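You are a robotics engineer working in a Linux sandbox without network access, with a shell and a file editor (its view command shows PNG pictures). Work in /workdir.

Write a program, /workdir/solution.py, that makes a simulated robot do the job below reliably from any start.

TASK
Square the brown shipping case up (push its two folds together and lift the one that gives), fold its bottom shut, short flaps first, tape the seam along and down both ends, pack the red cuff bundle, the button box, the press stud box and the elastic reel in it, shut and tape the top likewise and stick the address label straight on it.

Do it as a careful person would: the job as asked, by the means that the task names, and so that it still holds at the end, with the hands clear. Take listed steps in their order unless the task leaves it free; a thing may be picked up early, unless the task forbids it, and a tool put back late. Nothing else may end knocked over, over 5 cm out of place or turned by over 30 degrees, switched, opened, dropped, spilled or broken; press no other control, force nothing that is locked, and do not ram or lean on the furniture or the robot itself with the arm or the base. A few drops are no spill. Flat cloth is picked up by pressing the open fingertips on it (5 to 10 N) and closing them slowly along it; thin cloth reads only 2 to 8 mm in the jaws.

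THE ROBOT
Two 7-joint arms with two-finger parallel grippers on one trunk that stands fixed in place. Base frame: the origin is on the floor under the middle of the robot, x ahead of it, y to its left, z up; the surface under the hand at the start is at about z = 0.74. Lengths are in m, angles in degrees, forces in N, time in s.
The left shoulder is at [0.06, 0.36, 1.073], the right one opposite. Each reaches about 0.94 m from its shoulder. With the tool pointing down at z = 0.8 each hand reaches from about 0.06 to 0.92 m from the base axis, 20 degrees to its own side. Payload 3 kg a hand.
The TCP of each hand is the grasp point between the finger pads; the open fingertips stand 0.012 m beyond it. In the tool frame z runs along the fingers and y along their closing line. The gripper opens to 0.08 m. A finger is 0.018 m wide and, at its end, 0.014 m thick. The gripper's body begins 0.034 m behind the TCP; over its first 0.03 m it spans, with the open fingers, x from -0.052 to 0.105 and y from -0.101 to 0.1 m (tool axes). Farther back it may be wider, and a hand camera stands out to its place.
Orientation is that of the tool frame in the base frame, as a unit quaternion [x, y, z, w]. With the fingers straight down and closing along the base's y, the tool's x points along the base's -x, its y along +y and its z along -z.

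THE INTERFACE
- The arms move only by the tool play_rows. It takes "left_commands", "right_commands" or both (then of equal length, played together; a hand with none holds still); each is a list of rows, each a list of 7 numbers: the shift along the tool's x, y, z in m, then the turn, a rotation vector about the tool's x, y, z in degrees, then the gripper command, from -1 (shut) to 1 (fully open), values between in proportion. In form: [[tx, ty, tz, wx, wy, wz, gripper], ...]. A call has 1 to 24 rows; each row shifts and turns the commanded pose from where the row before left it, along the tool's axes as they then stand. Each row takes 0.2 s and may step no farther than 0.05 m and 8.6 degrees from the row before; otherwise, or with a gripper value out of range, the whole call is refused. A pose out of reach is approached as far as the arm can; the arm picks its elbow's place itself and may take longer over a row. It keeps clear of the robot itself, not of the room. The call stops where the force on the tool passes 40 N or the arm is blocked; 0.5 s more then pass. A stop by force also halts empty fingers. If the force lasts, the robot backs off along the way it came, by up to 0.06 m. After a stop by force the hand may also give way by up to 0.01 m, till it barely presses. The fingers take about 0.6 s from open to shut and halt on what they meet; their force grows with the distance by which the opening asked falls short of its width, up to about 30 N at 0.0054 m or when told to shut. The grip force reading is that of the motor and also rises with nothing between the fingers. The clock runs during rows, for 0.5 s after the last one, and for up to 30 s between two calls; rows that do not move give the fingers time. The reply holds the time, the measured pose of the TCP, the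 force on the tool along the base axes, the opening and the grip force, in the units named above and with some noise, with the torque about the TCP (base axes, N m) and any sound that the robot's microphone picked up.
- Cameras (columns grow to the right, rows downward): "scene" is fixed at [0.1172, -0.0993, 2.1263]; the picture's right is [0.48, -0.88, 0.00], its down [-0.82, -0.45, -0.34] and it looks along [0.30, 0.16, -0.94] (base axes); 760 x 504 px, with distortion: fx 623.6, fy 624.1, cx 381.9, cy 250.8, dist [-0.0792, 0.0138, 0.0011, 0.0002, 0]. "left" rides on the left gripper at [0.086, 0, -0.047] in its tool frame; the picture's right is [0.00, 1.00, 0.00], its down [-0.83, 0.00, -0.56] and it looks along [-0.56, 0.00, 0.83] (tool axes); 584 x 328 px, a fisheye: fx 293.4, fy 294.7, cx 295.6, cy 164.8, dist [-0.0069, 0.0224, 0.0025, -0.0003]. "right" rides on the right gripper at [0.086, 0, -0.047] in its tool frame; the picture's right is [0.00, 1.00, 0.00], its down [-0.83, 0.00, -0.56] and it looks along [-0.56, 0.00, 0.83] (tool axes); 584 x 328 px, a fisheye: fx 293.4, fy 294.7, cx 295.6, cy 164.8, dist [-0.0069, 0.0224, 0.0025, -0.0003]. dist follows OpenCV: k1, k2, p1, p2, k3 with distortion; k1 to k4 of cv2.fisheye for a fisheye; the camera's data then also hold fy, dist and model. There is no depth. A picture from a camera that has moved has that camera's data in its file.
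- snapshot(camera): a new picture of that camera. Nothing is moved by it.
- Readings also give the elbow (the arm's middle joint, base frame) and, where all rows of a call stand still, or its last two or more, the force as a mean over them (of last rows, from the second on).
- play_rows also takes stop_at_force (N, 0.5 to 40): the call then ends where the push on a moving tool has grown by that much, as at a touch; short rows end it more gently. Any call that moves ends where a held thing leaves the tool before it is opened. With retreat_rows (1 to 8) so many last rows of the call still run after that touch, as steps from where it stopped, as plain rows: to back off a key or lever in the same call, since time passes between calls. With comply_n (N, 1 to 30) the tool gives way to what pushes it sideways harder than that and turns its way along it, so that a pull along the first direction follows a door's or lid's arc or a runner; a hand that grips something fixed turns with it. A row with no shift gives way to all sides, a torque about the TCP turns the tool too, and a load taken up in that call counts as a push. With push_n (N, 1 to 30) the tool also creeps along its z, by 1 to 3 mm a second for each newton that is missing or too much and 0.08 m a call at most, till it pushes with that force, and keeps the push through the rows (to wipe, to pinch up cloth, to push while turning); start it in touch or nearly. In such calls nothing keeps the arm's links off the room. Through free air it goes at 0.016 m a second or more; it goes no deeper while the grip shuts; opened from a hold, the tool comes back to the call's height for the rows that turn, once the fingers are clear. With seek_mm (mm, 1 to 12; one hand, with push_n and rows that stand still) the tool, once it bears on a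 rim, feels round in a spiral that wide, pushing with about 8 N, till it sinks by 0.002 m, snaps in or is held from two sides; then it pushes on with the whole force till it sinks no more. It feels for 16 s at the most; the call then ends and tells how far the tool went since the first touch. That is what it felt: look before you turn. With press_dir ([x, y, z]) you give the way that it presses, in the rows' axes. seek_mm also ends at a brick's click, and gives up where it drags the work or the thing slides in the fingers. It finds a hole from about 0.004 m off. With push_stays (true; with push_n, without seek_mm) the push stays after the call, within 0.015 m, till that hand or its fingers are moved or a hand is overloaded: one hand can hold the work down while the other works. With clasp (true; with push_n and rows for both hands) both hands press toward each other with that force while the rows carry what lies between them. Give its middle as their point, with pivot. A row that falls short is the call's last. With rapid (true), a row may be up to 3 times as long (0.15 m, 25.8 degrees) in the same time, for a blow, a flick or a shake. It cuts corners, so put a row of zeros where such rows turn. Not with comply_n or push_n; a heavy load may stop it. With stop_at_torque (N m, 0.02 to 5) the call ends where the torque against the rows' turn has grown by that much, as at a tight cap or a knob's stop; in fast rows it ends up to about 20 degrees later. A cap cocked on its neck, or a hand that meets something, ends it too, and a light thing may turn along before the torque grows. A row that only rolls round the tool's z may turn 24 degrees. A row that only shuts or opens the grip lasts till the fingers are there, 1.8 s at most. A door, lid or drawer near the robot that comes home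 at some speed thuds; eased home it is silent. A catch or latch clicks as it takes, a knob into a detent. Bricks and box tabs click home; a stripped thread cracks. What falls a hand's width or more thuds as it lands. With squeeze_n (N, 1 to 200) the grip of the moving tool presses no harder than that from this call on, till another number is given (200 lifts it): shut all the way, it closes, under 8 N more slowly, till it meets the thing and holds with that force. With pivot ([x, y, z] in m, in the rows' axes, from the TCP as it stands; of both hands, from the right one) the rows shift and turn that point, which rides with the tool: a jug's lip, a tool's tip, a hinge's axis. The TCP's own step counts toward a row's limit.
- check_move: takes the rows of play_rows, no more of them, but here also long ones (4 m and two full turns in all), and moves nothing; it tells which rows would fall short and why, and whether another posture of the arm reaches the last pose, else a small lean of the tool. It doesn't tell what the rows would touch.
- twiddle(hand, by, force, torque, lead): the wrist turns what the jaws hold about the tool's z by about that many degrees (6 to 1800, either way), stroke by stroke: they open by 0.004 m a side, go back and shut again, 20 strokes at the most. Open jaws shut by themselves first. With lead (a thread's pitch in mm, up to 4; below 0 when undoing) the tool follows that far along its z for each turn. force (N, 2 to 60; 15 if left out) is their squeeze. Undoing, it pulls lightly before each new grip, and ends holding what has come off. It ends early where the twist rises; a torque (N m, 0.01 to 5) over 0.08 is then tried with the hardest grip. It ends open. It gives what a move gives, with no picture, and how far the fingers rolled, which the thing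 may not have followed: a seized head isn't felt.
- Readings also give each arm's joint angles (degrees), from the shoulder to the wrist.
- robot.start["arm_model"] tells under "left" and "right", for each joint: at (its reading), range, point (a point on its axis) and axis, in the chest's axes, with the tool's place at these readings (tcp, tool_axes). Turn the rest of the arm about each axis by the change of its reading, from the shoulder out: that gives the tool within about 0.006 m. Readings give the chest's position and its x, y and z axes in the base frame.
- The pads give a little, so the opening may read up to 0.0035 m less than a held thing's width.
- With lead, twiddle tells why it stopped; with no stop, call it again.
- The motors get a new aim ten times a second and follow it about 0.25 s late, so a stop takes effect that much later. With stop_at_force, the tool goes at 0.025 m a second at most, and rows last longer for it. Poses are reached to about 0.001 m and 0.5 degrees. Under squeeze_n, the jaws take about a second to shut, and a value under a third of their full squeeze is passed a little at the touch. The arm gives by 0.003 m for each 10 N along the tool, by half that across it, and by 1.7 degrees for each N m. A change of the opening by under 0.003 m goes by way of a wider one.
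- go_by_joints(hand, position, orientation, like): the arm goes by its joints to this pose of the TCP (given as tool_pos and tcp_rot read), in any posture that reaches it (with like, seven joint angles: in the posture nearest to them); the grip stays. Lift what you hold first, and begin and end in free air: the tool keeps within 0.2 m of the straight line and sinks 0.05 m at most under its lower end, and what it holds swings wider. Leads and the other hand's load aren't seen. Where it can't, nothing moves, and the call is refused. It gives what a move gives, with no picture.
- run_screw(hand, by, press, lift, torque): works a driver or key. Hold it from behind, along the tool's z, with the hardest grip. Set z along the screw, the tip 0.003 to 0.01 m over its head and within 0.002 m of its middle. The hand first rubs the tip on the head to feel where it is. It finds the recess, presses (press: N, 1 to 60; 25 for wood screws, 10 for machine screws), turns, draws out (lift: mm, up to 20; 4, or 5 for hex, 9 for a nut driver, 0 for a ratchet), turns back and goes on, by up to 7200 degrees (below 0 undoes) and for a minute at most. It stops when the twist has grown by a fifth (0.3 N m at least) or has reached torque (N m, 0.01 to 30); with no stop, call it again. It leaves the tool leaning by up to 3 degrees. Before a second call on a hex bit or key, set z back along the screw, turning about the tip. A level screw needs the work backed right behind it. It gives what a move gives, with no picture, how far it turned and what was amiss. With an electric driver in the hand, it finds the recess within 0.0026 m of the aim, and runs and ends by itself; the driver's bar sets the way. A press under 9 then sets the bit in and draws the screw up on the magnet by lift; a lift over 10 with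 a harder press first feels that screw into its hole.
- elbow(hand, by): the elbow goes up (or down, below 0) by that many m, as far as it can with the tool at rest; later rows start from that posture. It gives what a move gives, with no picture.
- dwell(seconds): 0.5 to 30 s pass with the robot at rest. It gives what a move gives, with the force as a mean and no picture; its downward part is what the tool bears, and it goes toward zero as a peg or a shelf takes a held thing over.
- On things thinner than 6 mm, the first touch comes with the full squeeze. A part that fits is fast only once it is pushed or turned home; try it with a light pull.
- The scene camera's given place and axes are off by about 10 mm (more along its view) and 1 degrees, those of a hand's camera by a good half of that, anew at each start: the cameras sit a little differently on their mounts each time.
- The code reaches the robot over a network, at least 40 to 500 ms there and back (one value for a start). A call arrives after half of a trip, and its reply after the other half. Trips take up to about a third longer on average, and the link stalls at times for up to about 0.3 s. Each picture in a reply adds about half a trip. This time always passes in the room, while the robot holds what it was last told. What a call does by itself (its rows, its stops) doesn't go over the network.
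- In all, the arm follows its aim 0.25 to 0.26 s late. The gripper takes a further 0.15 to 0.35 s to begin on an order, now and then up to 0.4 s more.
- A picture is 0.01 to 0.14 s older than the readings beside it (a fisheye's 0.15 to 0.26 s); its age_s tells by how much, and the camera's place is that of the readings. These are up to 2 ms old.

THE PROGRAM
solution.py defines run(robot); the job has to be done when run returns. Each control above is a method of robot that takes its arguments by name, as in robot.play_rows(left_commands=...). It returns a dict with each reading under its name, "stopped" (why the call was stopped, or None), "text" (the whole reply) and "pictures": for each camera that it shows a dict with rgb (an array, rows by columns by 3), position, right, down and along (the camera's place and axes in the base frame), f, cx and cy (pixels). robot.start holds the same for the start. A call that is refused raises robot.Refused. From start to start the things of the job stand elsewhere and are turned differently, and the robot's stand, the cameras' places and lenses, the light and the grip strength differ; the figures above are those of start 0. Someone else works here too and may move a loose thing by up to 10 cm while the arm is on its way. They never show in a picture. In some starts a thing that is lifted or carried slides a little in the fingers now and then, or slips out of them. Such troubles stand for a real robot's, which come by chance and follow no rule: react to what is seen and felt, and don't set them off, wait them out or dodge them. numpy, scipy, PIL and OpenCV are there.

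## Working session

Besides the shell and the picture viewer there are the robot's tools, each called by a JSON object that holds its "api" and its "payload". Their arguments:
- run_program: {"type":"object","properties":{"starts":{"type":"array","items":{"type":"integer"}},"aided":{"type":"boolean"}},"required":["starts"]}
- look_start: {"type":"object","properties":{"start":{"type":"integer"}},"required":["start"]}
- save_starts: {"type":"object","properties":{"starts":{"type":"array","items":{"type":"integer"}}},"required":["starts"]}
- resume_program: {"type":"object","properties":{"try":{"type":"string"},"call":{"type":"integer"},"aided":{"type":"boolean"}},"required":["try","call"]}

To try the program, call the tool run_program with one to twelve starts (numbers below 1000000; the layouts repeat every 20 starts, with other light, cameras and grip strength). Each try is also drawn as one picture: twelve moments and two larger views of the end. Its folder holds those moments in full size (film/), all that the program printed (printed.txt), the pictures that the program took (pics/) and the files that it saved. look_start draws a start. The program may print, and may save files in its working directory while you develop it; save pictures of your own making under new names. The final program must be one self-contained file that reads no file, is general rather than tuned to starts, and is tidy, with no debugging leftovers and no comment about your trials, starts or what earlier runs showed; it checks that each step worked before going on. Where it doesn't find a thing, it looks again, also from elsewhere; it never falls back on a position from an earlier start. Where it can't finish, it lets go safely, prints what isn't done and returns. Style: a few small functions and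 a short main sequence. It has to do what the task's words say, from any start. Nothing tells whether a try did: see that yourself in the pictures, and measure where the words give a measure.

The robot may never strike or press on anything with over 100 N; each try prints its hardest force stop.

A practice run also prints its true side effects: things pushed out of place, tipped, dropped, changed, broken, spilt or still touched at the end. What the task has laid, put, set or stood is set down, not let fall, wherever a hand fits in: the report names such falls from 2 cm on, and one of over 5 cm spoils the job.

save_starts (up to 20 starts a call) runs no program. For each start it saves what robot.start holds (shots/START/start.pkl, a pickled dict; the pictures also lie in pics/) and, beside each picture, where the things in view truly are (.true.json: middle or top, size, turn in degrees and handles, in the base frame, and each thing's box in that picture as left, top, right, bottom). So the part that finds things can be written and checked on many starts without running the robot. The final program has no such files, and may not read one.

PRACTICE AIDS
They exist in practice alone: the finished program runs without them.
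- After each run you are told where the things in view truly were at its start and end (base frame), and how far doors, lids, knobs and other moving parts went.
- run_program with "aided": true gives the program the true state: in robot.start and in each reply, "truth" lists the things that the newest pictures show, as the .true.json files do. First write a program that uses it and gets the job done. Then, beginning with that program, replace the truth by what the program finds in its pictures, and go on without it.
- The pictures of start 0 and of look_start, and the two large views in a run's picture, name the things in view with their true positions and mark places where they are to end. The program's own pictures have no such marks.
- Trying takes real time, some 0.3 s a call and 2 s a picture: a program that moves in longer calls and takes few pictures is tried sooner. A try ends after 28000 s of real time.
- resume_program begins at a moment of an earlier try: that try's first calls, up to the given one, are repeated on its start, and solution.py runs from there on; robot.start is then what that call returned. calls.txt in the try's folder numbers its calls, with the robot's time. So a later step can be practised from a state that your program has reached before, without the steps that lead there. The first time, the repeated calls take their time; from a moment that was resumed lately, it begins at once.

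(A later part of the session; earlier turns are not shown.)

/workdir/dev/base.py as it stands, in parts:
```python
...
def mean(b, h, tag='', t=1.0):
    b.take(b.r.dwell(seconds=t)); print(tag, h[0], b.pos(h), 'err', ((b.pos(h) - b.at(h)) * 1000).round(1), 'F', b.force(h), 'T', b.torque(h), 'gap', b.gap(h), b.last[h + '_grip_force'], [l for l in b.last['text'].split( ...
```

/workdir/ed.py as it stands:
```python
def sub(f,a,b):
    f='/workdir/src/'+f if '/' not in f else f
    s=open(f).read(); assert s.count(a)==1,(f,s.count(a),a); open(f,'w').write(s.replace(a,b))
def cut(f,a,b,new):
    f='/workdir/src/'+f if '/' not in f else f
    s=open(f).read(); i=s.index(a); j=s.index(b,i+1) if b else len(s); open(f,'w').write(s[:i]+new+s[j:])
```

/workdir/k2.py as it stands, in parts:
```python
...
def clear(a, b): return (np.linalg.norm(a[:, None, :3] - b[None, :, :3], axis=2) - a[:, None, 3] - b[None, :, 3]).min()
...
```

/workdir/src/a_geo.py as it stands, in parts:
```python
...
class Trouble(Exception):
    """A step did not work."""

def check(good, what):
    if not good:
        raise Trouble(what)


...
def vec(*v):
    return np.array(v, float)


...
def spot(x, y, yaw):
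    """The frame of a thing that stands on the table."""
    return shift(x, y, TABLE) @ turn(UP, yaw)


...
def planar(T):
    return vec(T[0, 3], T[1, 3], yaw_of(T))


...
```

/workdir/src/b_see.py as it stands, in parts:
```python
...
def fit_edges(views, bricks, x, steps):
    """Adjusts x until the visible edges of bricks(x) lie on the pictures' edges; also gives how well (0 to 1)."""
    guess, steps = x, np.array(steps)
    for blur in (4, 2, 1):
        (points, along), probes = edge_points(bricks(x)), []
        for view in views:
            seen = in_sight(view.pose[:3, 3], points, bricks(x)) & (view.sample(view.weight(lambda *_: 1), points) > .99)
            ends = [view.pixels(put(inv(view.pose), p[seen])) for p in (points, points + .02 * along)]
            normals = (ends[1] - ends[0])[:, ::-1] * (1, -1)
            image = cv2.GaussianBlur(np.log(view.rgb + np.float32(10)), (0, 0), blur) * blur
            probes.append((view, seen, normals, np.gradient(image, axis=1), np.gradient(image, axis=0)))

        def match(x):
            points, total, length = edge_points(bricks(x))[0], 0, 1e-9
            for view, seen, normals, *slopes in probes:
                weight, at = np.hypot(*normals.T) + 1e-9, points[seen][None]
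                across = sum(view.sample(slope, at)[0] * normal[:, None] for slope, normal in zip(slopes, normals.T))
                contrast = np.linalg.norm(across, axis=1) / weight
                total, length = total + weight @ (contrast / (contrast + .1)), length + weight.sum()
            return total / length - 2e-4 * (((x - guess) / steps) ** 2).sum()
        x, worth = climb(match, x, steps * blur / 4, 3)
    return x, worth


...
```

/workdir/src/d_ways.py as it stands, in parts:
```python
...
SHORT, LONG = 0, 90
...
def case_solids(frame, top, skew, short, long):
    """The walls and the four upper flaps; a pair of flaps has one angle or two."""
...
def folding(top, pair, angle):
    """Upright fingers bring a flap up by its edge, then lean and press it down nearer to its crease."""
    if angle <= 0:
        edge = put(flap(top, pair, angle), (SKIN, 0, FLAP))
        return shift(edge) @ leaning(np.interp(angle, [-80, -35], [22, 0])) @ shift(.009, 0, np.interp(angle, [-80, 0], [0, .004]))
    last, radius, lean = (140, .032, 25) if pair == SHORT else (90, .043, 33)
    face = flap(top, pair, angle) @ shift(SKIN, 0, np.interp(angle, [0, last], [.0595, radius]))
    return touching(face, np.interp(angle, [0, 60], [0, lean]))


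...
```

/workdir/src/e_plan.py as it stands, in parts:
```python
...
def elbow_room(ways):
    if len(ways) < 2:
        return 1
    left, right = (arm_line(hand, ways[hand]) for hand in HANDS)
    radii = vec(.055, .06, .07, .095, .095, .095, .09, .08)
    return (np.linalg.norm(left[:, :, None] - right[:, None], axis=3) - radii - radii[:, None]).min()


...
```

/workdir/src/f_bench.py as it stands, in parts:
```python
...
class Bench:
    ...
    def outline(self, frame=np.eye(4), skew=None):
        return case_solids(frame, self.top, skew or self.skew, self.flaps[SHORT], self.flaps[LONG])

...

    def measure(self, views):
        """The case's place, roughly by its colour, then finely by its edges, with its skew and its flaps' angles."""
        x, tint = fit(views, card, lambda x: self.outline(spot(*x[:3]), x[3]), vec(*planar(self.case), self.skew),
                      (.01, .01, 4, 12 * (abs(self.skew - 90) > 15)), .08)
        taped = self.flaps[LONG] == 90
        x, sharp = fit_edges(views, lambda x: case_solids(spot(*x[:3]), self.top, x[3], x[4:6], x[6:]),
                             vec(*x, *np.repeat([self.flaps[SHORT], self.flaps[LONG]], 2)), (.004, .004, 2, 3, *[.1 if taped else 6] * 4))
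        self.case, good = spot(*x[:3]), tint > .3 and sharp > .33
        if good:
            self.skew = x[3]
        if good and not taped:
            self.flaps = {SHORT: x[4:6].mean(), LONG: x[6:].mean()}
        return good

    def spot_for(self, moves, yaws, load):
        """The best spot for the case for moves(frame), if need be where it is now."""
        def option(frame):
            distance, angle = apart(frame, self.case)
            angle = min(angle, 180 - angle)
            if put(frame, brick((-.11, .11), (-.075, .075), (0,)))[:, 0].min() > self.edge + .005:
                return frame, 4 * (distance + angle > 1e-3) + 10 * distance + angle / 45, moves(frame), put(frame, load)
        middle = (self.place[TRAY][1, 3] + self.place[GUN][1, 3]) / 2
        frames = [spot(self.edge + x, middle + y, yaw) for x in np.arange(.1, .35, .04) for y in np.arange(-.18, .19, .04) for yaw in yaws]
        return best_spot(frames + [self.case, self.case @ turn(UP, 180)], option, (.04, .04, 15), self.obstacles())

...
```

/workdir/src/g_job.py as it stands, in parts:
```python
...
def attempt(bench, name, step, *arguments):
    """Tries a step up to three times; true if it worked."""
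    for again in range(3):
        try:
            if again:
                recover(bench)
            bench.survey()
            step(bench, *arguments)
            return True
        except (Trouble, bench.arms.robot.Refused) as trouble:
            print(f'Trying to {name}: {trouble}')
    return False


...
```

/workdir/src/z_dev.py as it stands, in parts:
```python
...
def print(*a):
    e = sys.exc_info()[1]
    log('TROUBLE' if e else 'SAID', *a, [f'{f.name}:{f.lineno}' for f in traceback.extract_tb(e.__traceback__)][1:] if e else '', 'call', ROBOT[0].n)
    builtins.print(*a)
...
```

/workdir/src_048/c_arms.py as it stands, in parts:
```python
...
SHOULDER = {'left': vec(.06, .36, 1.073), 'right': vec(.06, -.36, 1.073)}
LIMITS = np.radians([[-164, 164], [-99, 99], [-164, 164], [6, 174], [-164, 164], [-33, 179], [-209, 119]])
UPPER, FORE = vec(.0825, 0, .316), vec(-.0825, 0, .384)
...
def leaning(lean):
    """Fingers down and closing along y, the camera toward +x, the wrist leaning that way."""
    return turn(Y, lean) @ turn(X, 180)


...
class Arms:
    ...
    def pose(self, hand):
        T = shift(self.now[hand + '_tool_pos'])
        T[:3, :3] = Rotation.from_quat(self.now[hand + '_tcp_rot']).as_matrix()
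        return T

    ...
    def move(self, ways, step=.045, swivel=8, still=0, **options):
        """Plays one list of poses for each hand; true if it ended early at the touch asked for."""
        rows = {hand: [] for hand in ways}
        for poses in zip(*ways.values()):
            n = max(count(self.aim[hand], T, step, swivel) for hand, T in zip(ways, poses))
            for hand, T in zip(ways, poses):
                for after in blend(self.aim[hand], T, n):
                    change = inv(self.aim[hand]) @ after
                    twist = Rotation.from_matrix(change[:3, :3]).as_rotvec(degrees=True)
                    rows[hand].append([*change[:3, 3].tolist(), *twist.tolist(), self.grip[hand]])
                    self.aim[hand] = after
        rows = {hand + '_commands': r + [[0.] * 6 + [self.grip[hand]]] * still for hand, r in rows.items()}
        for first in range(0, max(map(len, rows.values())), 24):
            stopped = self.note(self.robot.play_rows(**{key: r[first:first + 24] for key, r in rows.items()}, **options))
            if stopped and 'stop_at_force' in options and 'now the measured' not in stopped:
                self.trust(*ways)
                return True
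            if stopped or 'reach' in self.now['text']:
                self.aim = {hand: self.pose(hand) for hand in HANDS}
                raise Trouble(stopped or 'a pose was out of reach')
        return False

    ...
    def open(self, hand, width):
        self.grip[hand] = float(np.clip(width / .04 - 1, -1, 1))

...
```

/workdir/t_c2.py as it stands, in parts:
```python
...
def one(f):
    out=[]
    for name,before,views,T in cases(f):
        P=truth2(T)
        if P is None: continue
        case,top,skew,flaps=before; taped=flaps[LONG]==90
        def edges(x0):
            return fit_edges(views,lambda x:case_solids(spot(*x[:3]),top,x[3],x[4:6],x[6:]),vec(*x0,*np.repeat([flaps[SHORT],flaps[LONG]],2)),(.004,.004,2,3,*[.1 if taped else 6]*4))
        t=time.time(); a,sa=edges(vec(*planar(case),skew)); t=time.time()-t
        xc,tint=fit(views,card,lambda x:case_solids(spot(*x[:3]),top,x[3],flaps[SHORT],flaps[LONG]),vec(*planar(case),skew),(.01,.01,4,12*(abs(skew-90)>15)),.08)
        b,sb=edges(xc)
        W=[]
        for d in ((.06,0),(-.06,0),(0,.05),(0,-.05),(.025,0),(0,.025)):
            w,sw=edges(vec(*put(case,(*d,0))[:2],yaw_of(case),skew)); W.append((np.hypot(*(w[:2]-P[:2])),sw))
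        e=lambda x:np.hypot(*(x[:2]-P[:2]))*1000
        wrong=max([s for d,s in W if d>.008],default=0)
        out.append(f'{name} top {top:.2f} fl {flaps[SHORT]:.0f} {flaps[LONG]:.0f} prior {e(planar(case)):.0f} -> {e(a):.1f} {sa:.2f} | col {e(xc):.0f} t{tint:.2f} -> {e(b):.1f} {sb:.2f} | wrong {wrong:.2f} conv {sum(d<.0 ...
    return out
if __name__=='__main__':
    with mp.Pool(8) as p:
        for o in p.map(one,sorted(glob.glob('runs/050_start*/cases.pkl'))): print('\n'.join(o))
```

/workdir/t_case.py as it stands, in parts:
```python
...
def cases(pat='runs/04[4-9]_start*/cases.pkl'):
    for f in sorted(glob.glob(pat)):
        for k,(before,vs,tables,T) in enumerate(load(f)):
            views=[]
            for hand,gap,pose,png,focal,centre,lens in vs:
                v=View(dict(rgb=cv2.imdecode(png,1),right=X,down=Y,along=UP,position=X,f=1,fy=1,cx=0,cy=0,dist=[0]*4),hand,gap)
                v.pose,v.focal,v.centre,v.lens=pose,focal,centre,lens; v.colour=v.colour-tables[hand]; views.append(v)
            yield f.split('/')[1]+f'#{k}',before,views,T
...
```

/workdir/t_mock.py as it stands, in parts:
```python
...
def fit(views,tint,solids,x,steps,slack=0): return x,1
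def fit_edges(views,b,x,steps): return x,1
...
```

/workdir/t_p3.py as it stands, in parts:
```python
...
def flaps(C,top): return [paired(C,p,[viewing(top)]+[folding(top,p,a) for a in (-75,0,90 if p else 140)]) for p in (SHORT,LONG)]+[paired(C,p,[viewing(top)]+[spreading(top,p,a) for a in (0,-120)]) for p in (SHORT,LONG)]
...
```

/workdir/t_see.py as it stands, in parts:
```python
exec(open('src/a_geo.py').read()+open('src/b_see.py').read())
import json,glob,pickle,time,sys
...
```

```bash
cd /workdir && cat ed.py && python - <<'E'
from ed import *
sub('b_see.py',"""            probes.append((view, seen, normals, np.gradient(image, axis=1), np.gradient(image, axis=0)))
""","""            probes += [(view, seen, normals, np.gradient(image, axis=1), np.gradient(image, axis=0))] * bool(seen.any())
""")
s=open('t_c2.py').read()
s=s.replace("for d in ((.06,0),(-.06,0),(0,.05),(0,-.05),(.025,0),(0,.025)):","for d in ((.06,0),(0,-.05),(.018,.018)):")
s=s.replace("out.append(f'","print(f'").replace("{t:.1f}s')","{t:.1f}s',flush=True)")
s=s.replace("mp.Pool(8)","mp.Pool(2)").replace("for o in p.map(one,sorted(glob.glob('runs/050_start*/cases.pkl'))): print('\\n'.join(o))","p.map(one,sorted(glob.glob('runs/050_start*/cases.pkl')),1)")
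open('t_c2.py','w').write(s)
E
OMP_NUM_THREADS=1 OPENBLAS_NUM_THREADS=1 nohup python t_c2.py > /tmp/c2.txt 2>&1 &
sleep 45; cat /tmp/c2.txt
```

```text
def sub(f,a,b):
    f='/workdir/src/'+f if '/' not in f else f
    s=open(f).read(); assert s.count(a)==1,(f,s.count(a),a); open(f,'w').write(s.replace(a,b))
def cut(f,a,b,new):
    f='/workdir/src/'+f if '/' not in f else f
    s=open(f).read(); i=s.index(a); j=s.index(b,i+1) if b else len(s); open(f,'w').write(s[:i]+new+s[j:])
050_start60#0 top 0.18 fl 0 0 prior 10 -> 2.0 0.47 | col 4 t0.94 -> 1.6 0.53 | wrong 0.33 conv 1 0.4s
050_start62#0 top 0.18 fl 0 0 prior 12 -> 4.9 0.47 | col 4 t0.94 -> 1.4 0.52 | wrong 0.33 conv 1 0.5s
050_start60#1 top 0.18 fl 0 -4 prior 14 -> 0.6 0.50 | col 6 t0.91 -> 1.5 0.50 | wrong 0.36 conv 0 0.4s
050_start62#1 top 0.18 fl -1 4 prior 13 -> 9.5 0.40 | col 2 t0.93 -> 1.5 0.46 | wrong 0.36 conv 0 0.4s
050_start60#2 top 0.18 fl -2 -59 prior 7 -> 1.5 0.47 | col 2 t0.82 -> 1.4 0.49 | wrong 0.31 conv 1 0.3s
050_start62#2 top 0.18 fl -1 -59 prior 5 -> 1.5 0.57 | col 4 t0.77 -> 1.8 0.56 | wrong 0.29 conv 1 0.4s
050_start60#3 top 0.18 fl 83 -55 prior 1 -> 1.1 0.63 | col 2 t0.82 -> 0.3 0.61 | wrong 0.43 conv 1 0.5s
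050_start62#3 top 0.18 fl 83 -57 prior 1 -> 0.9 0.66 | col 3 t0.81 -> 1.6 0.62 | wrong 0.42 conv 1 0.5s
050_start64#0 top 0.18 fl 0 0 prior 9 -> 1.6 0.53 | col 3 t0.82 -> 2.7 0.53 | wrong 0.35 conv 1 0.4s
050_start62#4 top 0.18 fl 88 45 prior 2 -> 0.8 0.65 | col 3 t0.93 -> 0.8 0.65 | wrong 0.48 conv 1 0.5s
050_start64#1 top 0.18 fl -1 -1 prior 8 -> 2.2 0.53 | col 2 t0.93 -> 2.6 0.53 | wrong 0.32 conv 1 0.3s
050_start62#5 top 0.18 fl 87 47 prior 3 -> 0.7 0.65 | col 2 t0.96 -> 0.7 0.66 | wrong 0.51 conv 1 0.4s
050_start64#2 top 0.18 fl -2 -59 prior 4 -> 1.0 0.46 | col 1 t0.80 -> 0.9 0.47 | wrong 0.31 conv 0 0.3s
050_start64#3 top 0.18 fl 83 -55 prior 2 -> 1.0 0.66 | col 2 t0.76 -> 2.1 0.64 | wrong 0.42 conv 1 0.4s
050_start62#6 top 0.18 fl 90 90 prior 3 -> 0.9 0.45 | col 4 t0.97 -> 1.2 0.45 | wrong 0.31 conv 1 0.4s
050_start64#4 top 0.18 fl 86 45 prior 3 -> 0.5 0.59 | col 2 t0.94 -> 0.4 0.59 | wrong 0.43 conv 1 0.3s
050_start62#7 top 0.18 fl 90 90 prior 1 -> 0.6 0.47 | col 3 t0.96 -> 0.7 0.47 | wrong 0.33 conv 1 0.5s
050_start64#5 top 0.18 fl 83 46 prior 1 -> 0.5 0.64 | col 2 t0.96 -> 0.5 0.64 | wrong 0.28 conv 2 0.3s
050_start62#8 top 0.10 fl 0 0 prior 1 -> 0.7 0.56 | col 1 t0.95 -> 1.8 0.55 | wrong 0.33 conv 1 0.4s
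050_start64#6 top 0.18 fl 90 90 prior 1 -> 0.7 0.44 | col 2 t0.97 -> 0.7 0.44 | wrong 0.28 conv 1 0.3s
050_start62#9 top 0.10 fl -1 2 prior 1 -> 2.1 0.55 | col 2 t0.96 -> 2.3 0.54 | wrong 0.33 conv 1 0.4s
050_start64#7 top 0.18 fl 90 90 prior 1 -> 0.9 0.44 | col 3 t0.97 -> 1.1 0.44 | wrong 0.28 conv 1 0.4s
050_start62#10 top 0.10 fl -2 -66 prior 3 -> 1.7 0.53 | col 2 t0.79 -> 1.5 0.53 | wrong 0.31 conv 0 0.4s
050_start64#8 top 0.18 fl 90 90 prior 1 -> 0.9 0.44 | col 2 t0.97 -> 0.9 0.44 | wrong 0.28 conv 1 0.4s
050_start62#11 top 0.10 fl -63 -65 prior 1 -> 0.8 0.63 | col 13 t0.50 -> 1.0 0.63 | wrong 0.41 conv 0 0.3s
050_start64#9 top 0.18 fl 90 90 prior 1 -> 0.7 0.44 | col 2 t0.97 -> 0.9 0.44 | wrong 0.28 conv 1 0.4s
050_start64#10 top 0.18 fl 90 90 prior 1 -> 0.3 0.45 | col 2 t0.98 -> 0.2 0.45 | wrong 0.28 conv 1 0.4s
050_start62#12 top 0.10 fl -63 -70 prior 2 -> 1.3 0.55 | col 3 t0.37 -> 1.2 0.55 | wrong 0.37 conv 1 0.4s
050_start64#11 top 0.18 fl 90 90 prior 1 -> 1.0 0.45 | col 2 t0.97 -> 0.9 0.45 | wrong 0.30 conv 0 0.3s
050_start62#13 top 0.10 fl 83 -65 prior 1 -> 0.4 0.67 | col 1 t0.66 -> 0.4 0.66 | wrong 0.44 conv 1 0.4s
050_start64#12 top 0.10 fl 0 0 prior 1 -> 2.7 0.51 | col 2 t0.95 -> 2.9 0.53 | wrong 0.37 conv 0 0.3s
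050_start62#14 top 0.10 fl 84 45 prior 0 -> 0.4 0.66 | col 1 t0.96 -> 0.3 0.66 | wrong 0.47 conv 1 0.3s
```

```bash
cd /workdir && for s in 60 62 64 65 67 69 70 71 72 75 78; do echo "== $s"; grep -E "TROUBLE|REFUSED|^SAID" runs/050_start$s/log.txt | cut -c1-210; done; grep -hE "reach|meet|stretch" runs/050_start*/trace.txt | sed -e 's/.*m-\?[0-9]* //' | cut -c1-140 | sort | uniq -c | sort -rn | head -20
```

```text
== 60
TROUBLE Trying to fold the bottom shut: a pose was out of reach ['fold_shut:1246', 'fold:1231', 'move:474'] call 114
TROUBLE Trying to fold the bottom shut: a pose was out of reach ['recover:1496', 'let_go:1040', 'rise:510', 'move:474'] call 116
TROUBLE Trying to fold the bottom shut: a pose was out of reach ['recover:1496', 'let_go:1040', 'rise:510', 'move:474'] call 117
SAID Not done: fold the bottom shut, tape the bottom, turn the case over, open the top, pack the red cuff bundle, pack the button box, pack the press stud box, pack the elastic reel, fold the top shut, tape the
== 62
TROUBLE Trying to open the case and stand it up: stopped in row 10 (left hand): the force on the tool passed its limit at 40 N (the readings are from after the stop); the commanded pose is now the measured one 
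TROUBLE Trying to stick the address label on: stopped in row 7 (right hand): the held thing left the tool; the commanded pose is now the measured one ['label:1457', 'go:478', 'move:474'] call 538
TROUBLE Trying to stick the address label on: stopped in row 7 (right hand): the held thing left the tool; the commanded pose is now the measured one ['label:1457', 'go:478', 'move:474'] call 563
TROUBLE Trying to stick the address label on: stopped in row 6 (right hand): the held thing left the tool; the commanded pose is now the measured one ['label:1457', 'go:478', 'move:474'] call 588
SAID Not done: stick the address label on  call 592
== 64
TROUBLE Trying to tape the bottom: the tape did not go down the end ['tape:1312', 'last_end:1394', 'check:22'] call 209
TROUBLE Trying to tape the bottom: the tape gun slipped from the fingers ['tape:1314', 'put_gun_back:1323'] call 236
TROUBLE Trying to fold the top shut: a pose was out of reach ['fold_shut:1246', 'fold:1231', 'move:474'] call 505
TROUBLE Trying to stick the address label on: stopped in row 7 (right hand): the held thing left the tool; the commanded pose is now the measured one ['label:1457', 'go:478', 'move:474'] call 691
TROUBLE Trying to stick the address label on: stopped in row 6 (right hand): the held thing left the tool; the commanded pose is now the measured one ['label:1457', 'go:478', 'move:474'] call 716
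TROUBLE Trying to stick the address label on: stopped in row 7 (right hand): the held thing left the tool; the commanded pose is now the measured one ['label:1457', 'go:478', 'move:474'] call 741
SAID Not done: stick the address label on  call 745
== 65
TROUBLE Trying to pack the elastic reel: the elastic reel is not where I saw it ['pack:1413', 'confirm:921'] call 339
TROUBLE Trying to tape the top: a pose was out of reach ['tape:1314', 'put_gun_back:1320', 'rise:510', 'move:474'] call 456
TROUBLE Trying to tape the top: stopped in row 2 (right hand): the held thing left the tool; the commanded pose is now the measured one ['recover:1496', 'let_go:1040', 'rise:510', 'move:474'] call 459
TROUBLE Trying to tape the top: a pose was out of reach ['recover:1496', 'let_go:1040', 'rise:510', 'move:474'] call 460
SAID Not done: tape the top, stick the address label on  call 461
== 67
TROUBLE Trying to fold the bottom shut: a pose was out of reach ['fold_shut:1246', 'fold:1230', 'move:474'] call 113
TROUBLE Trying to fold the bottom shut: a pose was out of reach ['recover:1496', 'let_go:1039', 'move:474'] call 114
TROUBLE Trying to fold the bottom shut: a pose was out of reach ['recover:1496', 'let_go:1039', 'move:474'] call 115
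SAID Not done: fold the bottom shut, tape the bottom, turn the case over, open the top, pack the red cuff bundle, pack the button box, pack the press stud box, pack the elastic reel, fold the top shut, tape the
== 69
TROUBLE Trying to fold the bottom shut: a pose was out of reach ['fold_shut:1246', 'fold:1231', 'move:474'] call 114
TROUBLE Trying to stick the address label on: the fingers missed the address label ['label:1458', 'check:22'] call 529
TROUBLE Trying to stick the address label on: the address label is not where I saw it ['label:1453', 'confirm:921'] call 548
TROUBLE Trying to stick the address label on: there is no room for the case ['label:1446', 'settle:967', 'spot_for:961', 'best_spot:854', 'check:22'] call 571
SAID Not done: stick the address label on  call 573
== 70
TROUBLE Trying to stick the address label on: stopped in row 3 (right hand): the held thing left the tool; the commanded pose is now the measured one ['label:1459', 'go:478', 'move:474'] call 500
TROUBLE Trying to stick the address label on: the address label is not where I saw it ['label:1453', 'confirm:921'] call 519
TROUBLE Trying to stick the address label on: there is no room for the case ['label:1446', 'settle:967', 'spot_for:961', 'best_spot:854', 'check:22'] call 542
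SAID Not done: stick the address label on  call 544
== 71
  REFUSED 214 go_by_joints it found no way there; nothing moved left [0.5  0.42 1.14] [ -3. -21.  -5. 130.  -2.  70.  -6.] [-22.2, 39.1, 60.5, 87.6, 4.6, 55.2, -72.3]
TROUBLE Trying to stick the address label on: the fingers missed the address label ['label:1458', 'check:22'] call 508
TROUBLE Trying to stick the address label on: stopped in row 1 (right hand): the held thing left the tool; the commanded pose is now the measured one ['recover:1496', 'let_go:1039', 'move:474'] call 509
TROUBLE Trying to stick the address label on: the fingers missed the address label ['label:1458', 'check:22'] call 534
SAID Not done: stick the address label on  call 538
== 72
TROUBLE Trying to open the case and stand it up: stopped in row 6 (left hand): the force on the tool passed its limit at 40 N (the readings are from after the stop); the commanded pose is now the measured one [
TROUBLE Trying to tape the bottom: stopped in row 6 (right hand): the held thing left the tool; the commanded pose is now the measured one ['tape:1314', 'put_gun_back:1325', 'go:478', 'move:474'] call 244
TROUBLE Trying to tape the bottom: the tape gun is not where I saw it ['tape:1298', 'confirm:921'] call 263
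TROUBLE Trying to stick the address label on: the fingers missed the address label ['label:1458', 'check:22'] call 642
TROUBLE Trying to stick the address label on: stopped in row 1 (right hand): the held thing left the tool; the commanded pose is now the measured one ['recover:1496', 'let_go:1039', 'move:474'] call 643
TROUBLE Trying to stick the address label on: stopped in row 6 (right hand): the held thing left the tool; the commanded pose is now the measured one ['label:1457', 'go:478', 'move:474'] call 668
SAID Not done: stick the address label on  call 672
== 75
TROUBLE Trying to tape the top: stopped in row 1 (right hand): the force on the tool passed its limit at 40 N (the readings are from after the stop); the commanded pose is now the measured one ['tape:1303', 'ja
TROUBLE Trying to stick the address label on: stopped in row 3 (right hand): the held thing left the tool; the commanded pose is now the measured one ['label:1459', 'go:478', 'move:474'] call 493
TROUBLE Trying to stick the address label on: the fingers missed the address label ['label:1458', 'check:22'] call 518
TROUBLE Trying to stick the address label on: stopped (right hand): the held thing left the tool; the commanded pose is now the measured one ['recover:1500', 'spy_find:1585', 'find_case:933', 'swing:531', 'by_j
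SAID Not done: stick the address label on  call 525
== 78
TROUBLE Trying to tape the bottom: the tape did not go down the end ['tape:1312', 'last_end:1394', 'check:22'] call 213
TROUBLE Trying to pack the button box: the button box is not where I saw it ['pack:1413', 'confirm:921'] call 395
TROUBLE Trying to pack the button box: the button box is not where I saw it ['pack:1413', 'confirm:921'] call 422
TROUBLE Trying to pack the button box: the button box is not where I saw it ['pack:1413', 'confirm:921'] call 449
SAID Not done: pack the button box, pack the press stud box, pack the elastic reel, fold the top shut, tape the top, stick the address label on  call 453
     20 and 0.0 degrees)
     12   no end view a pose was out of reach
      3 and 0.0 degrees
      2 shut: a pose was out of reach ['fold_shut:1246', 'fold:1231', 'move:474'] call 114
      1 shut: a pose was out of reach ['recover:1496', 'let_go:1040', 'rise:510', 'move:474'] call 117
      1 shut: a pose was out of reach ['recover:1496', 'let_go:1040', 'rise:510', 'move:474'] call 116
      1 shut: a pose was out of reach ['recover:1496', 'let_go:1039', 'move:474'] call 115
      1 shut: a pose was out of reach ['recover:1496', 'let_go:1039', 'move:474'] call 114
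      1 shut: a pose was out of reach ['fold_shut:1246', 'fold:1230', 'move:474'] call 113
      1 and 1.0 degrees
      1 and 0.0 degrees heard: snap stopped in row 2 (right hand): the held thing left the tool; the commanded pose is now the measured one
      1 TROUBLE Trying to tape the top: a pose was out of reach ['tape:1314', 'put_gun_back:1320', 'rise:510', 'move:474'] call 456
      1 TROUBLE Trying to tape the top: a pose was out of reach ['recover:1496', 'let_go:1040', 'rise:510', 'move:474'] call 460
      1 TROUBLE Trying to fold the top shut: a pose was out of reach ['fold_shut:1246', 'fold:1231', 'move:474'] call 505
```

```bash
cd /workdir && cat t_l1.py; cat mock; cat t_plan.py | head -60; wc -l /tmp/c2.txt
```

```text
import sys,os,pickle,glob
src=''.join(open(f).read() for f in sorted(glob.glob('/workdir/src/*.py')) if 'z_dev' not in f)
exec(src); np.set_printoptions(precision=3,suppress=True,linewidth=170)
print(src.split('\n')[1456])
LAY=pickle.load(open('/workdir/layouts.pkl','rb'))
for k in range(20):
    F,e=LAY[k]; L=F['address label']; G=F['tape gun']
    obs=[ConvexHull(put(G,s)).equations for t,s in BULK if t is GUN]
    row=[]
    for pitch in (40,30,20):
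        nip,out=(L@nipping(x,z,pitch) for x,z in ((-.057,.075),(-.077,.09)))
        way=[lifted(nip @ shift(0, 0, -.07), .05), nip @ shift(0, 0, -.045), nip, out]
        row.append([int(1000*room(obs,*balls({'r':[T]}))) for T in way]+[int(ease('right',[raised('right',way[0]),*way,lifted(out,.17)])[0])])
    print(k,planar(L),planar(inv(L)@G),row)
#!/bin/bash
# ./mock [layout list]  (python expression)
cd /workdir; L=${1:-range(20)}
(python t_mock.py "list($L)[0::2]" > /tmp/a.txt 2>&1 &  python t_mock.py "list($L)[1::2]" > /tmp/b.txt 2>&1; wait); sort -n /tmp/a.txt /tmp/b.txt
exec(''.join(open(f'src/{f}.py').read() for f in ('a_geo','b_see','c_arms','d_ways','e_plan')))
import pickle,time,sys
from scipy.spatial import ConvexHull
np.set_printoptions(precision=3,suppress=True,linewidth=160)
LAY=pickle.load(open('layouts.pkl','rb'))
def scene(k):
    F,e=LAY[k]; e=.33 if k==6 else e
    P={t:F[t.name] for t in (TRAY,LABEL,GUN,LEAFLET,FLAT,CUFFS,BUTTONS,STUDS,REEL)}
    obs=[ConvexHull(put(P[t],BULK[t])).equations for t in BULK]+[ConvexHull(brick((-.2,.14),(-.3,.3),(0,1.3))).equations]
    return P,e,obs
def cands(P,e,yaws):
    mid=(P[TRAY][1,3]+P[GUN][1,3])/2
    return [spot(e+dx,mid+dy,a) for dx in np.arange(.1,.35,.04) for dy in np.arange(-.16,.17,.04) for a in yaws]
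def tape_moves(C,top,first,last):
    W=[C@g@GUN_GRIP for g in taping(top,first,last)]
    return [{'right':[raised(W[0])]+W},{'left':[C@T for T in holding(top)]}]
def scan(k,name,moves,yaws,short=90,long=90,top=UPRIGHT,skip=()):
    P,e,obs=scene(k); obs=[o for i,o in enumerate(obs) if i not in skip]; t=time.time()
    base=np.vstack(case_solids(np.eye(4),top,90,short,long))
    O=[(C,0,moves(C),put(C,base)) for C in cands(P,e,yaws) if put(C,base[:8])[:,0].min()>e+.005]
    C,s=best(O,obs)
    return f"{name} ({C[0,3]:.2f},{C[1,3]:.2f},{yaw_of(C):.0f}) {s:.0f} [{time.time()-t:.0f}s]" if C is not None else name+' none'
if __name__=='__main__':
  for k in eval(sys.argv[1]):
    print(k,f'{LAY[k][1]:.2f}',*[scan(k,f'{first}',lambda C:tape_moves(C,UPRIGHT,first,72),range(-180,180,15),skip=(2,)) for first in (-60,15)],flush=True)
80 /tmp/c2.txt
```

```bash
cd /workdir && cat > t_c3.py <<'E'
import re,numpy as np,collections
np.set_printoptions(precision=2,suppress=True)
R=[]
for l in open('/tmp/c2.txt'):
    m=re.findall(r'-?\d+\.?\d*',l.split(' top ')[1]); R.append([float(x) for x in m])
    r=R[-1]
    e=r[4] if r[5]>r[9] else r[8]
    if e>3.5 or r[10]>max(r[5],r[9])-.08 or max(r[5],r[9])<.43: print(l.strip())
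R=np.array(R)
G=collections.defaultdict(list)
for r in R: G[(r[0],round(r[1]/45),round(r[2]/45))].append(r)
for k,v in G.items():
    v=np.array(v); print(np.array(k),len(v),'right min/med',np.maximum(v[:,5],v[:,9]).min(),np.median(v[:,5]),'wrong max/med',v[:,10].max(),np.median(v[:,10]),'tint min',v[:,7].min(),'err',np.median(v[:,4]),np.median(v[:,8]))
E
python t_c3.py
```

```text
050_start65#6 top 0.18 fl 90 90 prior 4 -> 3.0 0.40 | col 4 t0.96 -> 2.9 0.40 | wrong 0.27 conv 0 0.4s
050_start65#7 top 0.18 fl 90 90 prior 1 -> 1.3 0.42 | col 4 t0.96 -> 1.3 0.42 | wrong 0.32 conv 1 0.3s
050_start69#1 top 0.18 fl 2 4 prior 10 -> 1.0 0.44 | col 4 t0.92 -> 4.2 0.48 | wrong 0.31 conv 0 0.5s
[0.18 0.   0.  ] 12 right min/med 0.46 0.485 wrong max/med 0.42 0.335 tint min 0.82 err 2.35 1.55
[ 0.18  0.   -1.  ] 6 right min/med 0.47 0.495 wrong max/med 0.32 0.31 tint min 0.72 err 1.35 1.4
[ 0.18  2.   -1.  ] 5 right min/med 0.63 0.65 wrong max/med 0.47 0.42 tint min 0.76 err 0.9 0.9
[0.18 2.   1.  ] 6 right min/med 0.53 0.615 wrong max/med 0.51 0.425 tint min 0.93 err 0.75 0.75
[0.18 2.   2.  ] 10 right min/med 0.4 0.44 wrong max/med 0.33 0.28 tint min 0.96 err 0.9 0.9
[0.1 0.  0. ] 6 right min/med 0.51 0.525 wrong max/med 0.37 0.335 tint min 0.94 err 1.7 1.9
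[ 0.1  0.  -1. ] 3 right min/med 0.5 0.5 wrong max/med 0.4 0.34 tint min 0.74 err 1.4 1.4
[ 0.1 -1.  -1. ] 4 right min/med 0.56 0.6 wrong max/med 0.44 0.415 tint min 0.5 err 0.8500000000000001 1.2
[ 0.1 -1.  -2. ] 3 right min/med 0.46 0.5 wrong max/med 0.4 0.37 tint min 0.35 err 1.3 1.6
[ 0.1  2.  -1. ] 6 right min/med 0.57 0.62 wrong max/med 0.45 0.42 tint min 0.64 err 1.35 2.1500000000000004
[0.1 2.  1. ] 6 right min/med 0.57 0.615 wrong max/med 0.47 0.41000000000000003 tint min 0.95 err 0.7 0.65
[0.1 2.  2. ] 12 right min/med 0.44 0.45 wrong max/med 0.3 0.29 tint min 0.97 err 0.7 1.0
[ 0.1  2.  -2. ] 1 right min/med 0.61 0.61 wrong max/med 0.33 0.33 tint min 0.63 err 1.2 1.4
```

```bash
cd /workdir && pkill -f t_c2.py; cp -r src src_050 && python - <<'E'
from ed import *
# measure
cut('f_bench.py','    def measure(self, views):','    def spot_for(','''    def measure(self, views):
        """Fits the case's edges, from its last place and from where its colour is; true if the result is clear."""
        known, taped = vec(*planar(self.case), self.skew), self.flaps[LONG] == 90
        rough = fit(views, card, lambda x: self.outline(spot(*x[:3]), x[3]), known, (.01, .01, 4, 12 * (abs(self.skew - 90) > 15)), .08)[0]
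        fits = [fit_edges(views, lambda x: case_solids(spot(*x[:3]), self.top, x[3], x[4:6], x[6:]),
                          vec(*start, *np.repeat([self.flaps[SHORT], self.flaps[LONG]], 2)), (.004, .004, 2, 3, *[.1 if taped else 6] * 4))
                for start in (known, rough)]
        (other, dull), (x, sharp) = sorted(fits, key=lambda found: found[1])
        self.case, good = spot(*x[:3]), sharp > .33 and (sharp > dull + .08 or np.hypot(*(x - other)[:2]) < .012)
        if good:
            self.skew = x[3]
        if good and not taped:
            self.flaps = {SHORT: x[4:6].mean(), LONG: x[6:].mean()}
        return good

''')
# reach
sub('a_geo.py','''def check(good, what):''','''class OutOfReach(Trouble):
    """A hand could not get to its pose."""


def check(good, what):''')
sub('c_arms.py',"raise Trouble(stopped or 'a pose was out of reach')","raise Trouble(stopped) if stopped else OutOfReach('a pose was out of reach')")
sub('c_arms.py',"[6, 174]","[38, 174]")
sub('d_ways.py',"leaning(np.interp(angle, [-80, -35], [22, 0]))","leaning(np.interp(angle, [-80, -45], [22, 8]))")
sub('d_ways.py',"np.interp(angle, [0, 60], [0, lean])","np.interp(angle, [0, 60], [8, lean])")
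sub('e_plan.py',"vec(.055, .06, .07, .095,","vec(.055, .08, .09, .095,")
E
cat t_mock.py; ./show 050_start67 108 116 330; ./jo 050_start67 left 110 116;  ./jo 050_start67 right 110 116
```

```text
"""kinematic mock: checks python errors + planner on saved layouts"""
import sys,os,pickle,glob
src=''.join(open(f).read() for f in sorted(glob.glob('/workdir/src/*.py')) if 'z_dev' not in f)
exec(src); np.set_printoptions(precision=3,suppress=True,linewidth=170)
LAY=pickle.load(open('/workdir/layouts.pkl','rb')); out=[]
def log(*a): pass
WHY=2
class Fake:
    class Refused(Exception): pass
    def __init__(s):
        s.T={h:parked(h) for h in HANDS}; s.t=0; s.n=0; s.start=s.rep()
    def rep(s,stopped=None):
        e=elbow_room({h:[s.T[h]] for h in HANDS})
        if e<-.03:
            f=sys._getframe(); N=[]
            while f: N.append(f.f_code.co_name); f=f.f_back
            out.append(f'ARMS{e*1000:.0f}:'+N[-2][:6])
        d=dict(text='heard: rip, snap',stopped=stopped,t=s.t); s.n+=1
        for h in HANDS: d.update({h+'_tool_pos':s.T[h][:3,3],h+'_tcp_rot':Rotation.from_matrix(s.T[h][:3,:3]).as_quat(),h+'_force':[0,0,0],h+'_finger_gap':.044 if h=='left' else .022 if STEP[0]=='tape' else .003})
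        return d
    def play_rows(s,**k):
        for h in HANDS:
            R=k.get(h+'_commands',[]); assert len(R)<=24
            for r in R:
                assert np.linalg.norm(r[:3])<=.05 and np.linalg.norm(r[3:6])<=8.6,r
                s.T[h]=s.T[h]@shift(r[:3])@turn(vec(*r[3:6]),1)
                watch(s)
                if not len(postures(h,s.T[h])): out.append(f'UNREACH {h} '+sys._getframe(2).f_code.co_name+sys._getframe(3).f_code.co_name)
            if R: n=len(R)
        s.t+=.2*n+.8; return s.rep()
    def dwell(s,seconds): s.t+=seconds; return s.rep()
    def go_by_joints(s,hand,position,orientation,like):
        s.T[hand]=shift(position); s.T[hand][:3,:3]=Rotation.from_quat(orientation).as_matrix(); s.t+=3; watch(s); return s.rep()
def check(good,what):
    if not good and ('room' in what or 'reach' in what): raise Trouble(what)
Arms.look=lambda s,*h:[]
def fit(views,tint,solids,x,steps,slack=0): return x,1
def fit_edges(views,b,x,steps): return x,1
LASTBEST=[]
def best(o,ob,b=best):
    w,s=b(o,ob); LASTBEST[:]=[w,s,o,ob]
    if not isinstance(w,np.ndarray) and s<3: report()
    return w,s
def best_spot(*a,f=best_spot):
    try: return f(*a)
    finally: report()
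def report():
    w,s,o,ob=LASTBEST
    out.append((f'({w[0,3]:.2f},{w[1,3]:.2f},{yaw_of(w):.0f})' if isinstance(w,np.ndarray) else str(w))+f'{s:.0f}')
    if s<WHY and w is not None:
        _,cost,moves,load=next(x for x in o if x[0] is w)
        names=['body']*3+[t.name[-4:] for t,_ in BULK if t in BENCH.place]
        if len(names)!=len(ob): names=['?']*len(ob)
        T=[(600*room([p],load),'load/'+n) for p,n in zip(ob,names)]+[(600*room([p],*balls(m)),f'h{i}/'+n) for p,n in zip(ob,names) for i,m in enumerate(moves)]
        T+=[(600*elbow_room(m),f'elbow{i}') for i,m in enumerate(moves)]+[(ease(h,[raised(h,y[0]),*y])[0],f'ease{i}{h[0]}') for i,m in enumerate(moves) for h,y in m.items()]
        out.append('<'+' '.join(f'{n}:{v:.0f}' for v,n in sorted(T)[:3] if v<8)+'>')
def swing(self,ways,f=Arms.swing):
    for h,w in ways.items():
        m=ease(h,[raised(h,w[0]),*w])[0]
        if m<4: out.append(f'[{h[0]}{m:.0f} {sys._getframe(1).f_code.co_name}]')
    f(self,ways)
Arms.swing=swing
NEAR={}
def watch(s):
    step=STEP[0]; held={'tape':('right',[GUN]),'pack':('left',[TRAY,*ITEMS]),'label':('right',[LABEL])}.get(step,('',[]))
    for h in HANDS:
        c,r=balls({h:[s.T[h]]})
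        for n,p in OBS:
            if h==held[0] and n in held[1]: continue
            key=(h[0],getattr(n,'name',n)[-4:]); d=room([p],c,r)
            if n=='table' : d=room([p],c[2:],r[2:])
            if d<NEAR.get(key,(.004,))[0]:
                f=sys._getframe(); N=[]
                while f: N.append(f'{f.f_code.co_name[:7]}:{f.f_lineno}') if f.f_code.co_name not in ('watch','play_rows','move','go','by','go_by_joints') else 0; f=f.f_back
                NEAR[key]=(d,N[0])
STEP=[0]
for k in eval(sys.argv[1]):
    F,e=LAY[k]; r=Fake(); BENCH=b=Bench(Arms(r)); b.edge=e; b.place={t:F[t.name] for t in b.sought}; out.clear()
    OBS=[(t,ConvexHull(put(b.place[t],s)).equations) for t,s in BULK]+[('body',ConvexHull(s).equations) for s in BODY]+[('table',ConvexHull(brick((e,1.2),(-.7,.7),(0,TABLE))).equations)]
    for i,(name,step,*a) in enumerate(STEPS):
        n=len(out); STEP[0]=step.__name__; NEAR.clear()
        try: step(b,*a)
        except Exception as ex: import traceback; out.append(f'CRASH {ex!r} {traceback.extract_tb(ex.__traceback__)[1:][-2:]}'); break
        if step is pack: out[n:]=[o for o in out[n:] if o[0]=='[' or o[0]=='U' or o[0]=='<']; OBS=[o for o in OBS if o[0] is not a[0]]
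        out+=[f'NEAR {h} {t} {d*1000:.0f} {w}' for (h,t),(d,w) in NEAR.items()]
        if len(out)>n: out.insert(n,'| '+step.__name__[:4])
    print(k,*out,f't {r.t:.0f} calls {r.n}',flush=True)
108 297s by_joints:517 l [ .61 -.024 1.133] F[ .4 -.5 .4] T.02 g.08 m72
109 300s by_joints:517 r [ .498 -.26 1.133] F[-.9 -.9 .4] T.01 g.08 m37
110 301s find_case:934 l [ .61 -.024 1.133] F[ . -.8 -.8] T.02 g.08 m72 r [ .497 -.26 1.133] F[-.6 -.1 -.7] T.04 g.08 m37
111 snap left ['find_case:934'] case [.54, -.22, .866] -49.0 90; fbof=-57.9 babof=-57.2 lbof=84.8 rbof=84.2 lw=89.4
112 snap right ['find_case:934'] case [.54, -.22, .866] -49.0 90; fbof=-57.9 babof=-57.2 lbof=84.8 rbof=84.2 lw=89.4
113 306s fold:1230 l [ .715 -.056 1.009] F[ .1 .1 -.1] T.03 g.08 m22 r [ .471 -.281 1.002] F[-.7 -.7 .6] T.06 g.08 m17 left hand out of reach, approached as far as the arm can: row 8 (row 8: the arm is stretched; short by .012 m and .0 degrees)
114 307s let_go:1039 l [ .715 -.054 1.012] F[ .1 -.1 -.3] T.03 g.08 m23 r [ .469 -.282 1.012] F[ .1 .2 -.1] T.05 g.08 m17 left hand out of reach, approached as far as the arm can: row 1 (row 1: the arm is stretched; short by .007 m and .0 degrees)
115 308s let_go:1039 l [ .715 -.051 1.022] F[-.8 -.7 -.3] T.03 g.08 m24 r [ .466 -.287 1.03 ] F[-.2 .1 .4] T.02 g.08 m18 left hand out of reach, approached as far as the arm can: row 2 (row 2: the arm is stretched; short by .011 m and .0 degrees)
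116 311s rise:510 l [ .618 -. 1.114] F[ .7 -.6 -1.2] T.02 g.08 m75 r [ .466 -.286 1.108] F[.7 . . ] T.03 g.08 m25
110 play_ [  27   23    7   78    7   82 -106] [ 0.61 -0.02  1.13] [0.23 0.26 1.33] 
113 play_ [  26   63    8   28    8   94 -108] [ 0.72 -0.06  1.01] [0.34 0.21 1.14] 
115 play_ [  24   61   13   30    4   93 -108] [ 0.72 -0.05  1.02] [0.34 0.21 1.15] 
116 play_ [  13   24   21   81    6   81 -108] [ 0.62 -0.    1.11] [0.25 0.29 1.33] 
110 play_ [ 14 -24  -2 137   5  59 -32] [ 0.5  -0.26  1.13] [ 0.01 -0.38  1.4 ] 
113 play_ [ 15 -22  -6 157  11  32 -41] [ 0.47 -0.28  1.  ] [ 0.02 -0.38  1.39] 
115 play_ [ 14 -27  -6 156   9  38 -40] [ 0.47 -0.29  1.03] [-0.   -0.39  1.39] 
116 play_ [ 13 -33  -5 149   7  51 -37] [ 0.47 -0.29  1.11] [-0.04 -0.39  1.38] 
```

```bash
cd /workdir && ./show 050_start60 110 118 330; ./show 050_start65 448 461 330; ./jo 050_start65 left 446 461
```

```text
110 264s find_case:934 l [.474 .089 1.133] F[ .6 -.4 -.6] T.02 g.0793 m44 r [ .668 -.099 1.133] F[ .1 1.4 -.2] T.05 g.0801 m73
111 snap left ['find_case:934'] case [.518, .05, .866] -134.0 90; babof=-55.4 fbof=-56.9 lbof=83.6 rbof=85.6 baw=9.8 ftf=2.4
112 snap right ['find_case:934'] case [.518, .05, .866] -134.0 90; babof=-55.4 fbof=-56.9 lbof=83.6 rbof=85.6 baw=9.8 ftf=2.4
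113 268s fold:1230 l [.454 .113 .942] F[ .6 .1 -.5] T.06 g.0793 m21 r [ .691 -.121 .944] F[ .2 -1. 1.4] T.03 g.0801 m66
114 272s fold:1231 l [.505 .062 .987] F[-1.4 .6 .4] T.06 g.0793 m46 r [ .634 -.067 .988] F[ 1. -1.9 -.9] T.06 g.0801 m72 left hand out of reach, approached as far as the arm can: row 17 (row 17: the arm would meet the other arm; short by .006 m and .0 degrees)
115 274s let_go:1039 l [.505 .063 1.038] F[-.9 .8 . ] T.02 g.0793 m50 r [ .635 -.067 1.036] F[ .8 -1. -1.2] T.03 g.0801 m75
116 275s rise:510 l [.505 .061 1.058] F[-.8 .7 -.7] T.03 g.0793 m52 r [ .635 -.068 1.07 ] F[ .4 .2 -1.3] T.02 g.0801 m78 left hand out of reach, approached as far as the arm can: row 1 (row 1: the arm would meet the other arm; short by .017 m and .0 degrees)
117 276s rise:510 l [.505 .061 1.072] F[-1.1 -.3 -.1] T.02 g.0793 m53 r [ .634 -.067 1.091] F[-.4 .7 -.7] T.01 g.0801 m80 left hand out of reach, approached as far as the arm can: row 1 (row 1: the arm would meet the other arm; short by .012 m and .0 degrees)
118 276s rise:510 l [.504 .062 1.11 ] F[ .9 -.2 -1. ] T.02 g.0793 m56 r [ .634 -.067 1.109] F[ .9 -.2 -1.3] T.09 g.0801 m82
448 1069s press:498 r [.638 .062 1.054] F[-.8 -.4 -4.8] T.12 g.0218 m58
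449 1070s press:504 r [.638 .062 1.051] F[ .2 -.9 -4.6] T.14 g.0218 m57
450 1072s press:504 r [.638 .062 1.048] F[ . -.1 -4.4] T.16 g.0218 m57
451 1074s press:504 r [.637 .062 1.048] F[-.3 .7 3.7] T.13 g.0218 m57 heard: rip
452 1077s roll:1346 r [.583 .035 1.047] F[-.3 .4 5.2] T.10 g.0218 m67 heard: rip, rip
453 1078s seam:1375 l [ .483 -.028 .882] F[-.5 .6 -.6] T.05 g.0798 m38
454 1082s seam:1376 l [.515 .062 .92 ] F[-.4 .2 -.4] T.04 g.0798 m0
455 1083s hold:1356 l [.515 .061 .92 ] F[ .9 .8 -.7] T.02 g.0798 m0 left hand out of reach, approached as far as the arm can: row 1 (row 1: joint 3, 6 at its end (1 is at the shoulder); short by .045 m and 1.0 degrees
456 1084s rise:510 l [.513 .061 .986] F[-.1 -1.2 .4] T.05 g.0798 m0 left hand out of reach, approached as far as the arm can: row 2 (row 2: joint 3, 6 at its end (1 is at the shoulder); short by .009 m and .0 degrees
457 1085s let_go:1035 r [.584 .035 1.047] F[ .4 -.4 .1] T.11 g.0218 m67 heard: rip touch@2
458 1088s jaws:485 r [.584 .035 1.047] F[1. .3 .2] T.11 g.0374 m67
459 1090s rise:510 l [.511 .06 1. ] F[ . -.1 1.1] T.02 g.0798 m-0 r [.583 .035 1.066] F[1.2 .1 .4] T.10 g.0509 m69 left hand out of reach, approached as far as the arm can: row 1 (row 1: joint 3, 6 at its end (1 is at the shoulder); short by .029 m and .0 degrees heard: snap stopped in row 2 (right hand): the held thing left the
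460 1091s rise:510 l [.511 .061 1.001] F[-.1 . -.1] T.02 g.0798 m-0 r [.583 .035 1.08 ] F[.1 1.8 1.2] T.02 g.0364 m70 left hand out of reach, approached as far as the arm can: row 1 (row 1: joint 3, 6 at its end (1 is at the shoulder); short by .035 m and .0 degrees
461 1092s rise:510 l [.508 .061 1.013] F[.2 .6 .3] T.02 g.0798 m0 r [.582 .036 1.09 ] F[-.7 -.2 .2] T.05 g.0364 m70 left hand out of reach, approached as far as the arm can: row 1 (row 1: joint 3, 6 at its end (1 is at the shoulder); short by .025 m and .0 degrees
446 play_ [-82 -35 129 127   4  25  77] [ 0.48 -0.03  0.86] [0.09 0.13 1.3 ] 
453 play_ [-78 -32 126 128   3  27  77] [ 0.48 -0.03  0.88] [0.08 0.14 1.31] 
454 play_ [-150  -21  164  130  -88  -33   49] [0.51 0.06 0.92] [0.24 0.29 1.34] 
456 play_ [-148  -14  163  123 -110  -33   75] [0.51 0.06 0.99] [0.2  0.3  1.36] 
459 play_ [-146  -13  162  122 -114  -34   79] [0.51 0.06 1.  ] [0.2  0.3  1.36] 
461 play_ [-145  -11  160  122 -116  -33   82] [0.51 0.06 1.01] [0.19 0.3  1.37] 
```

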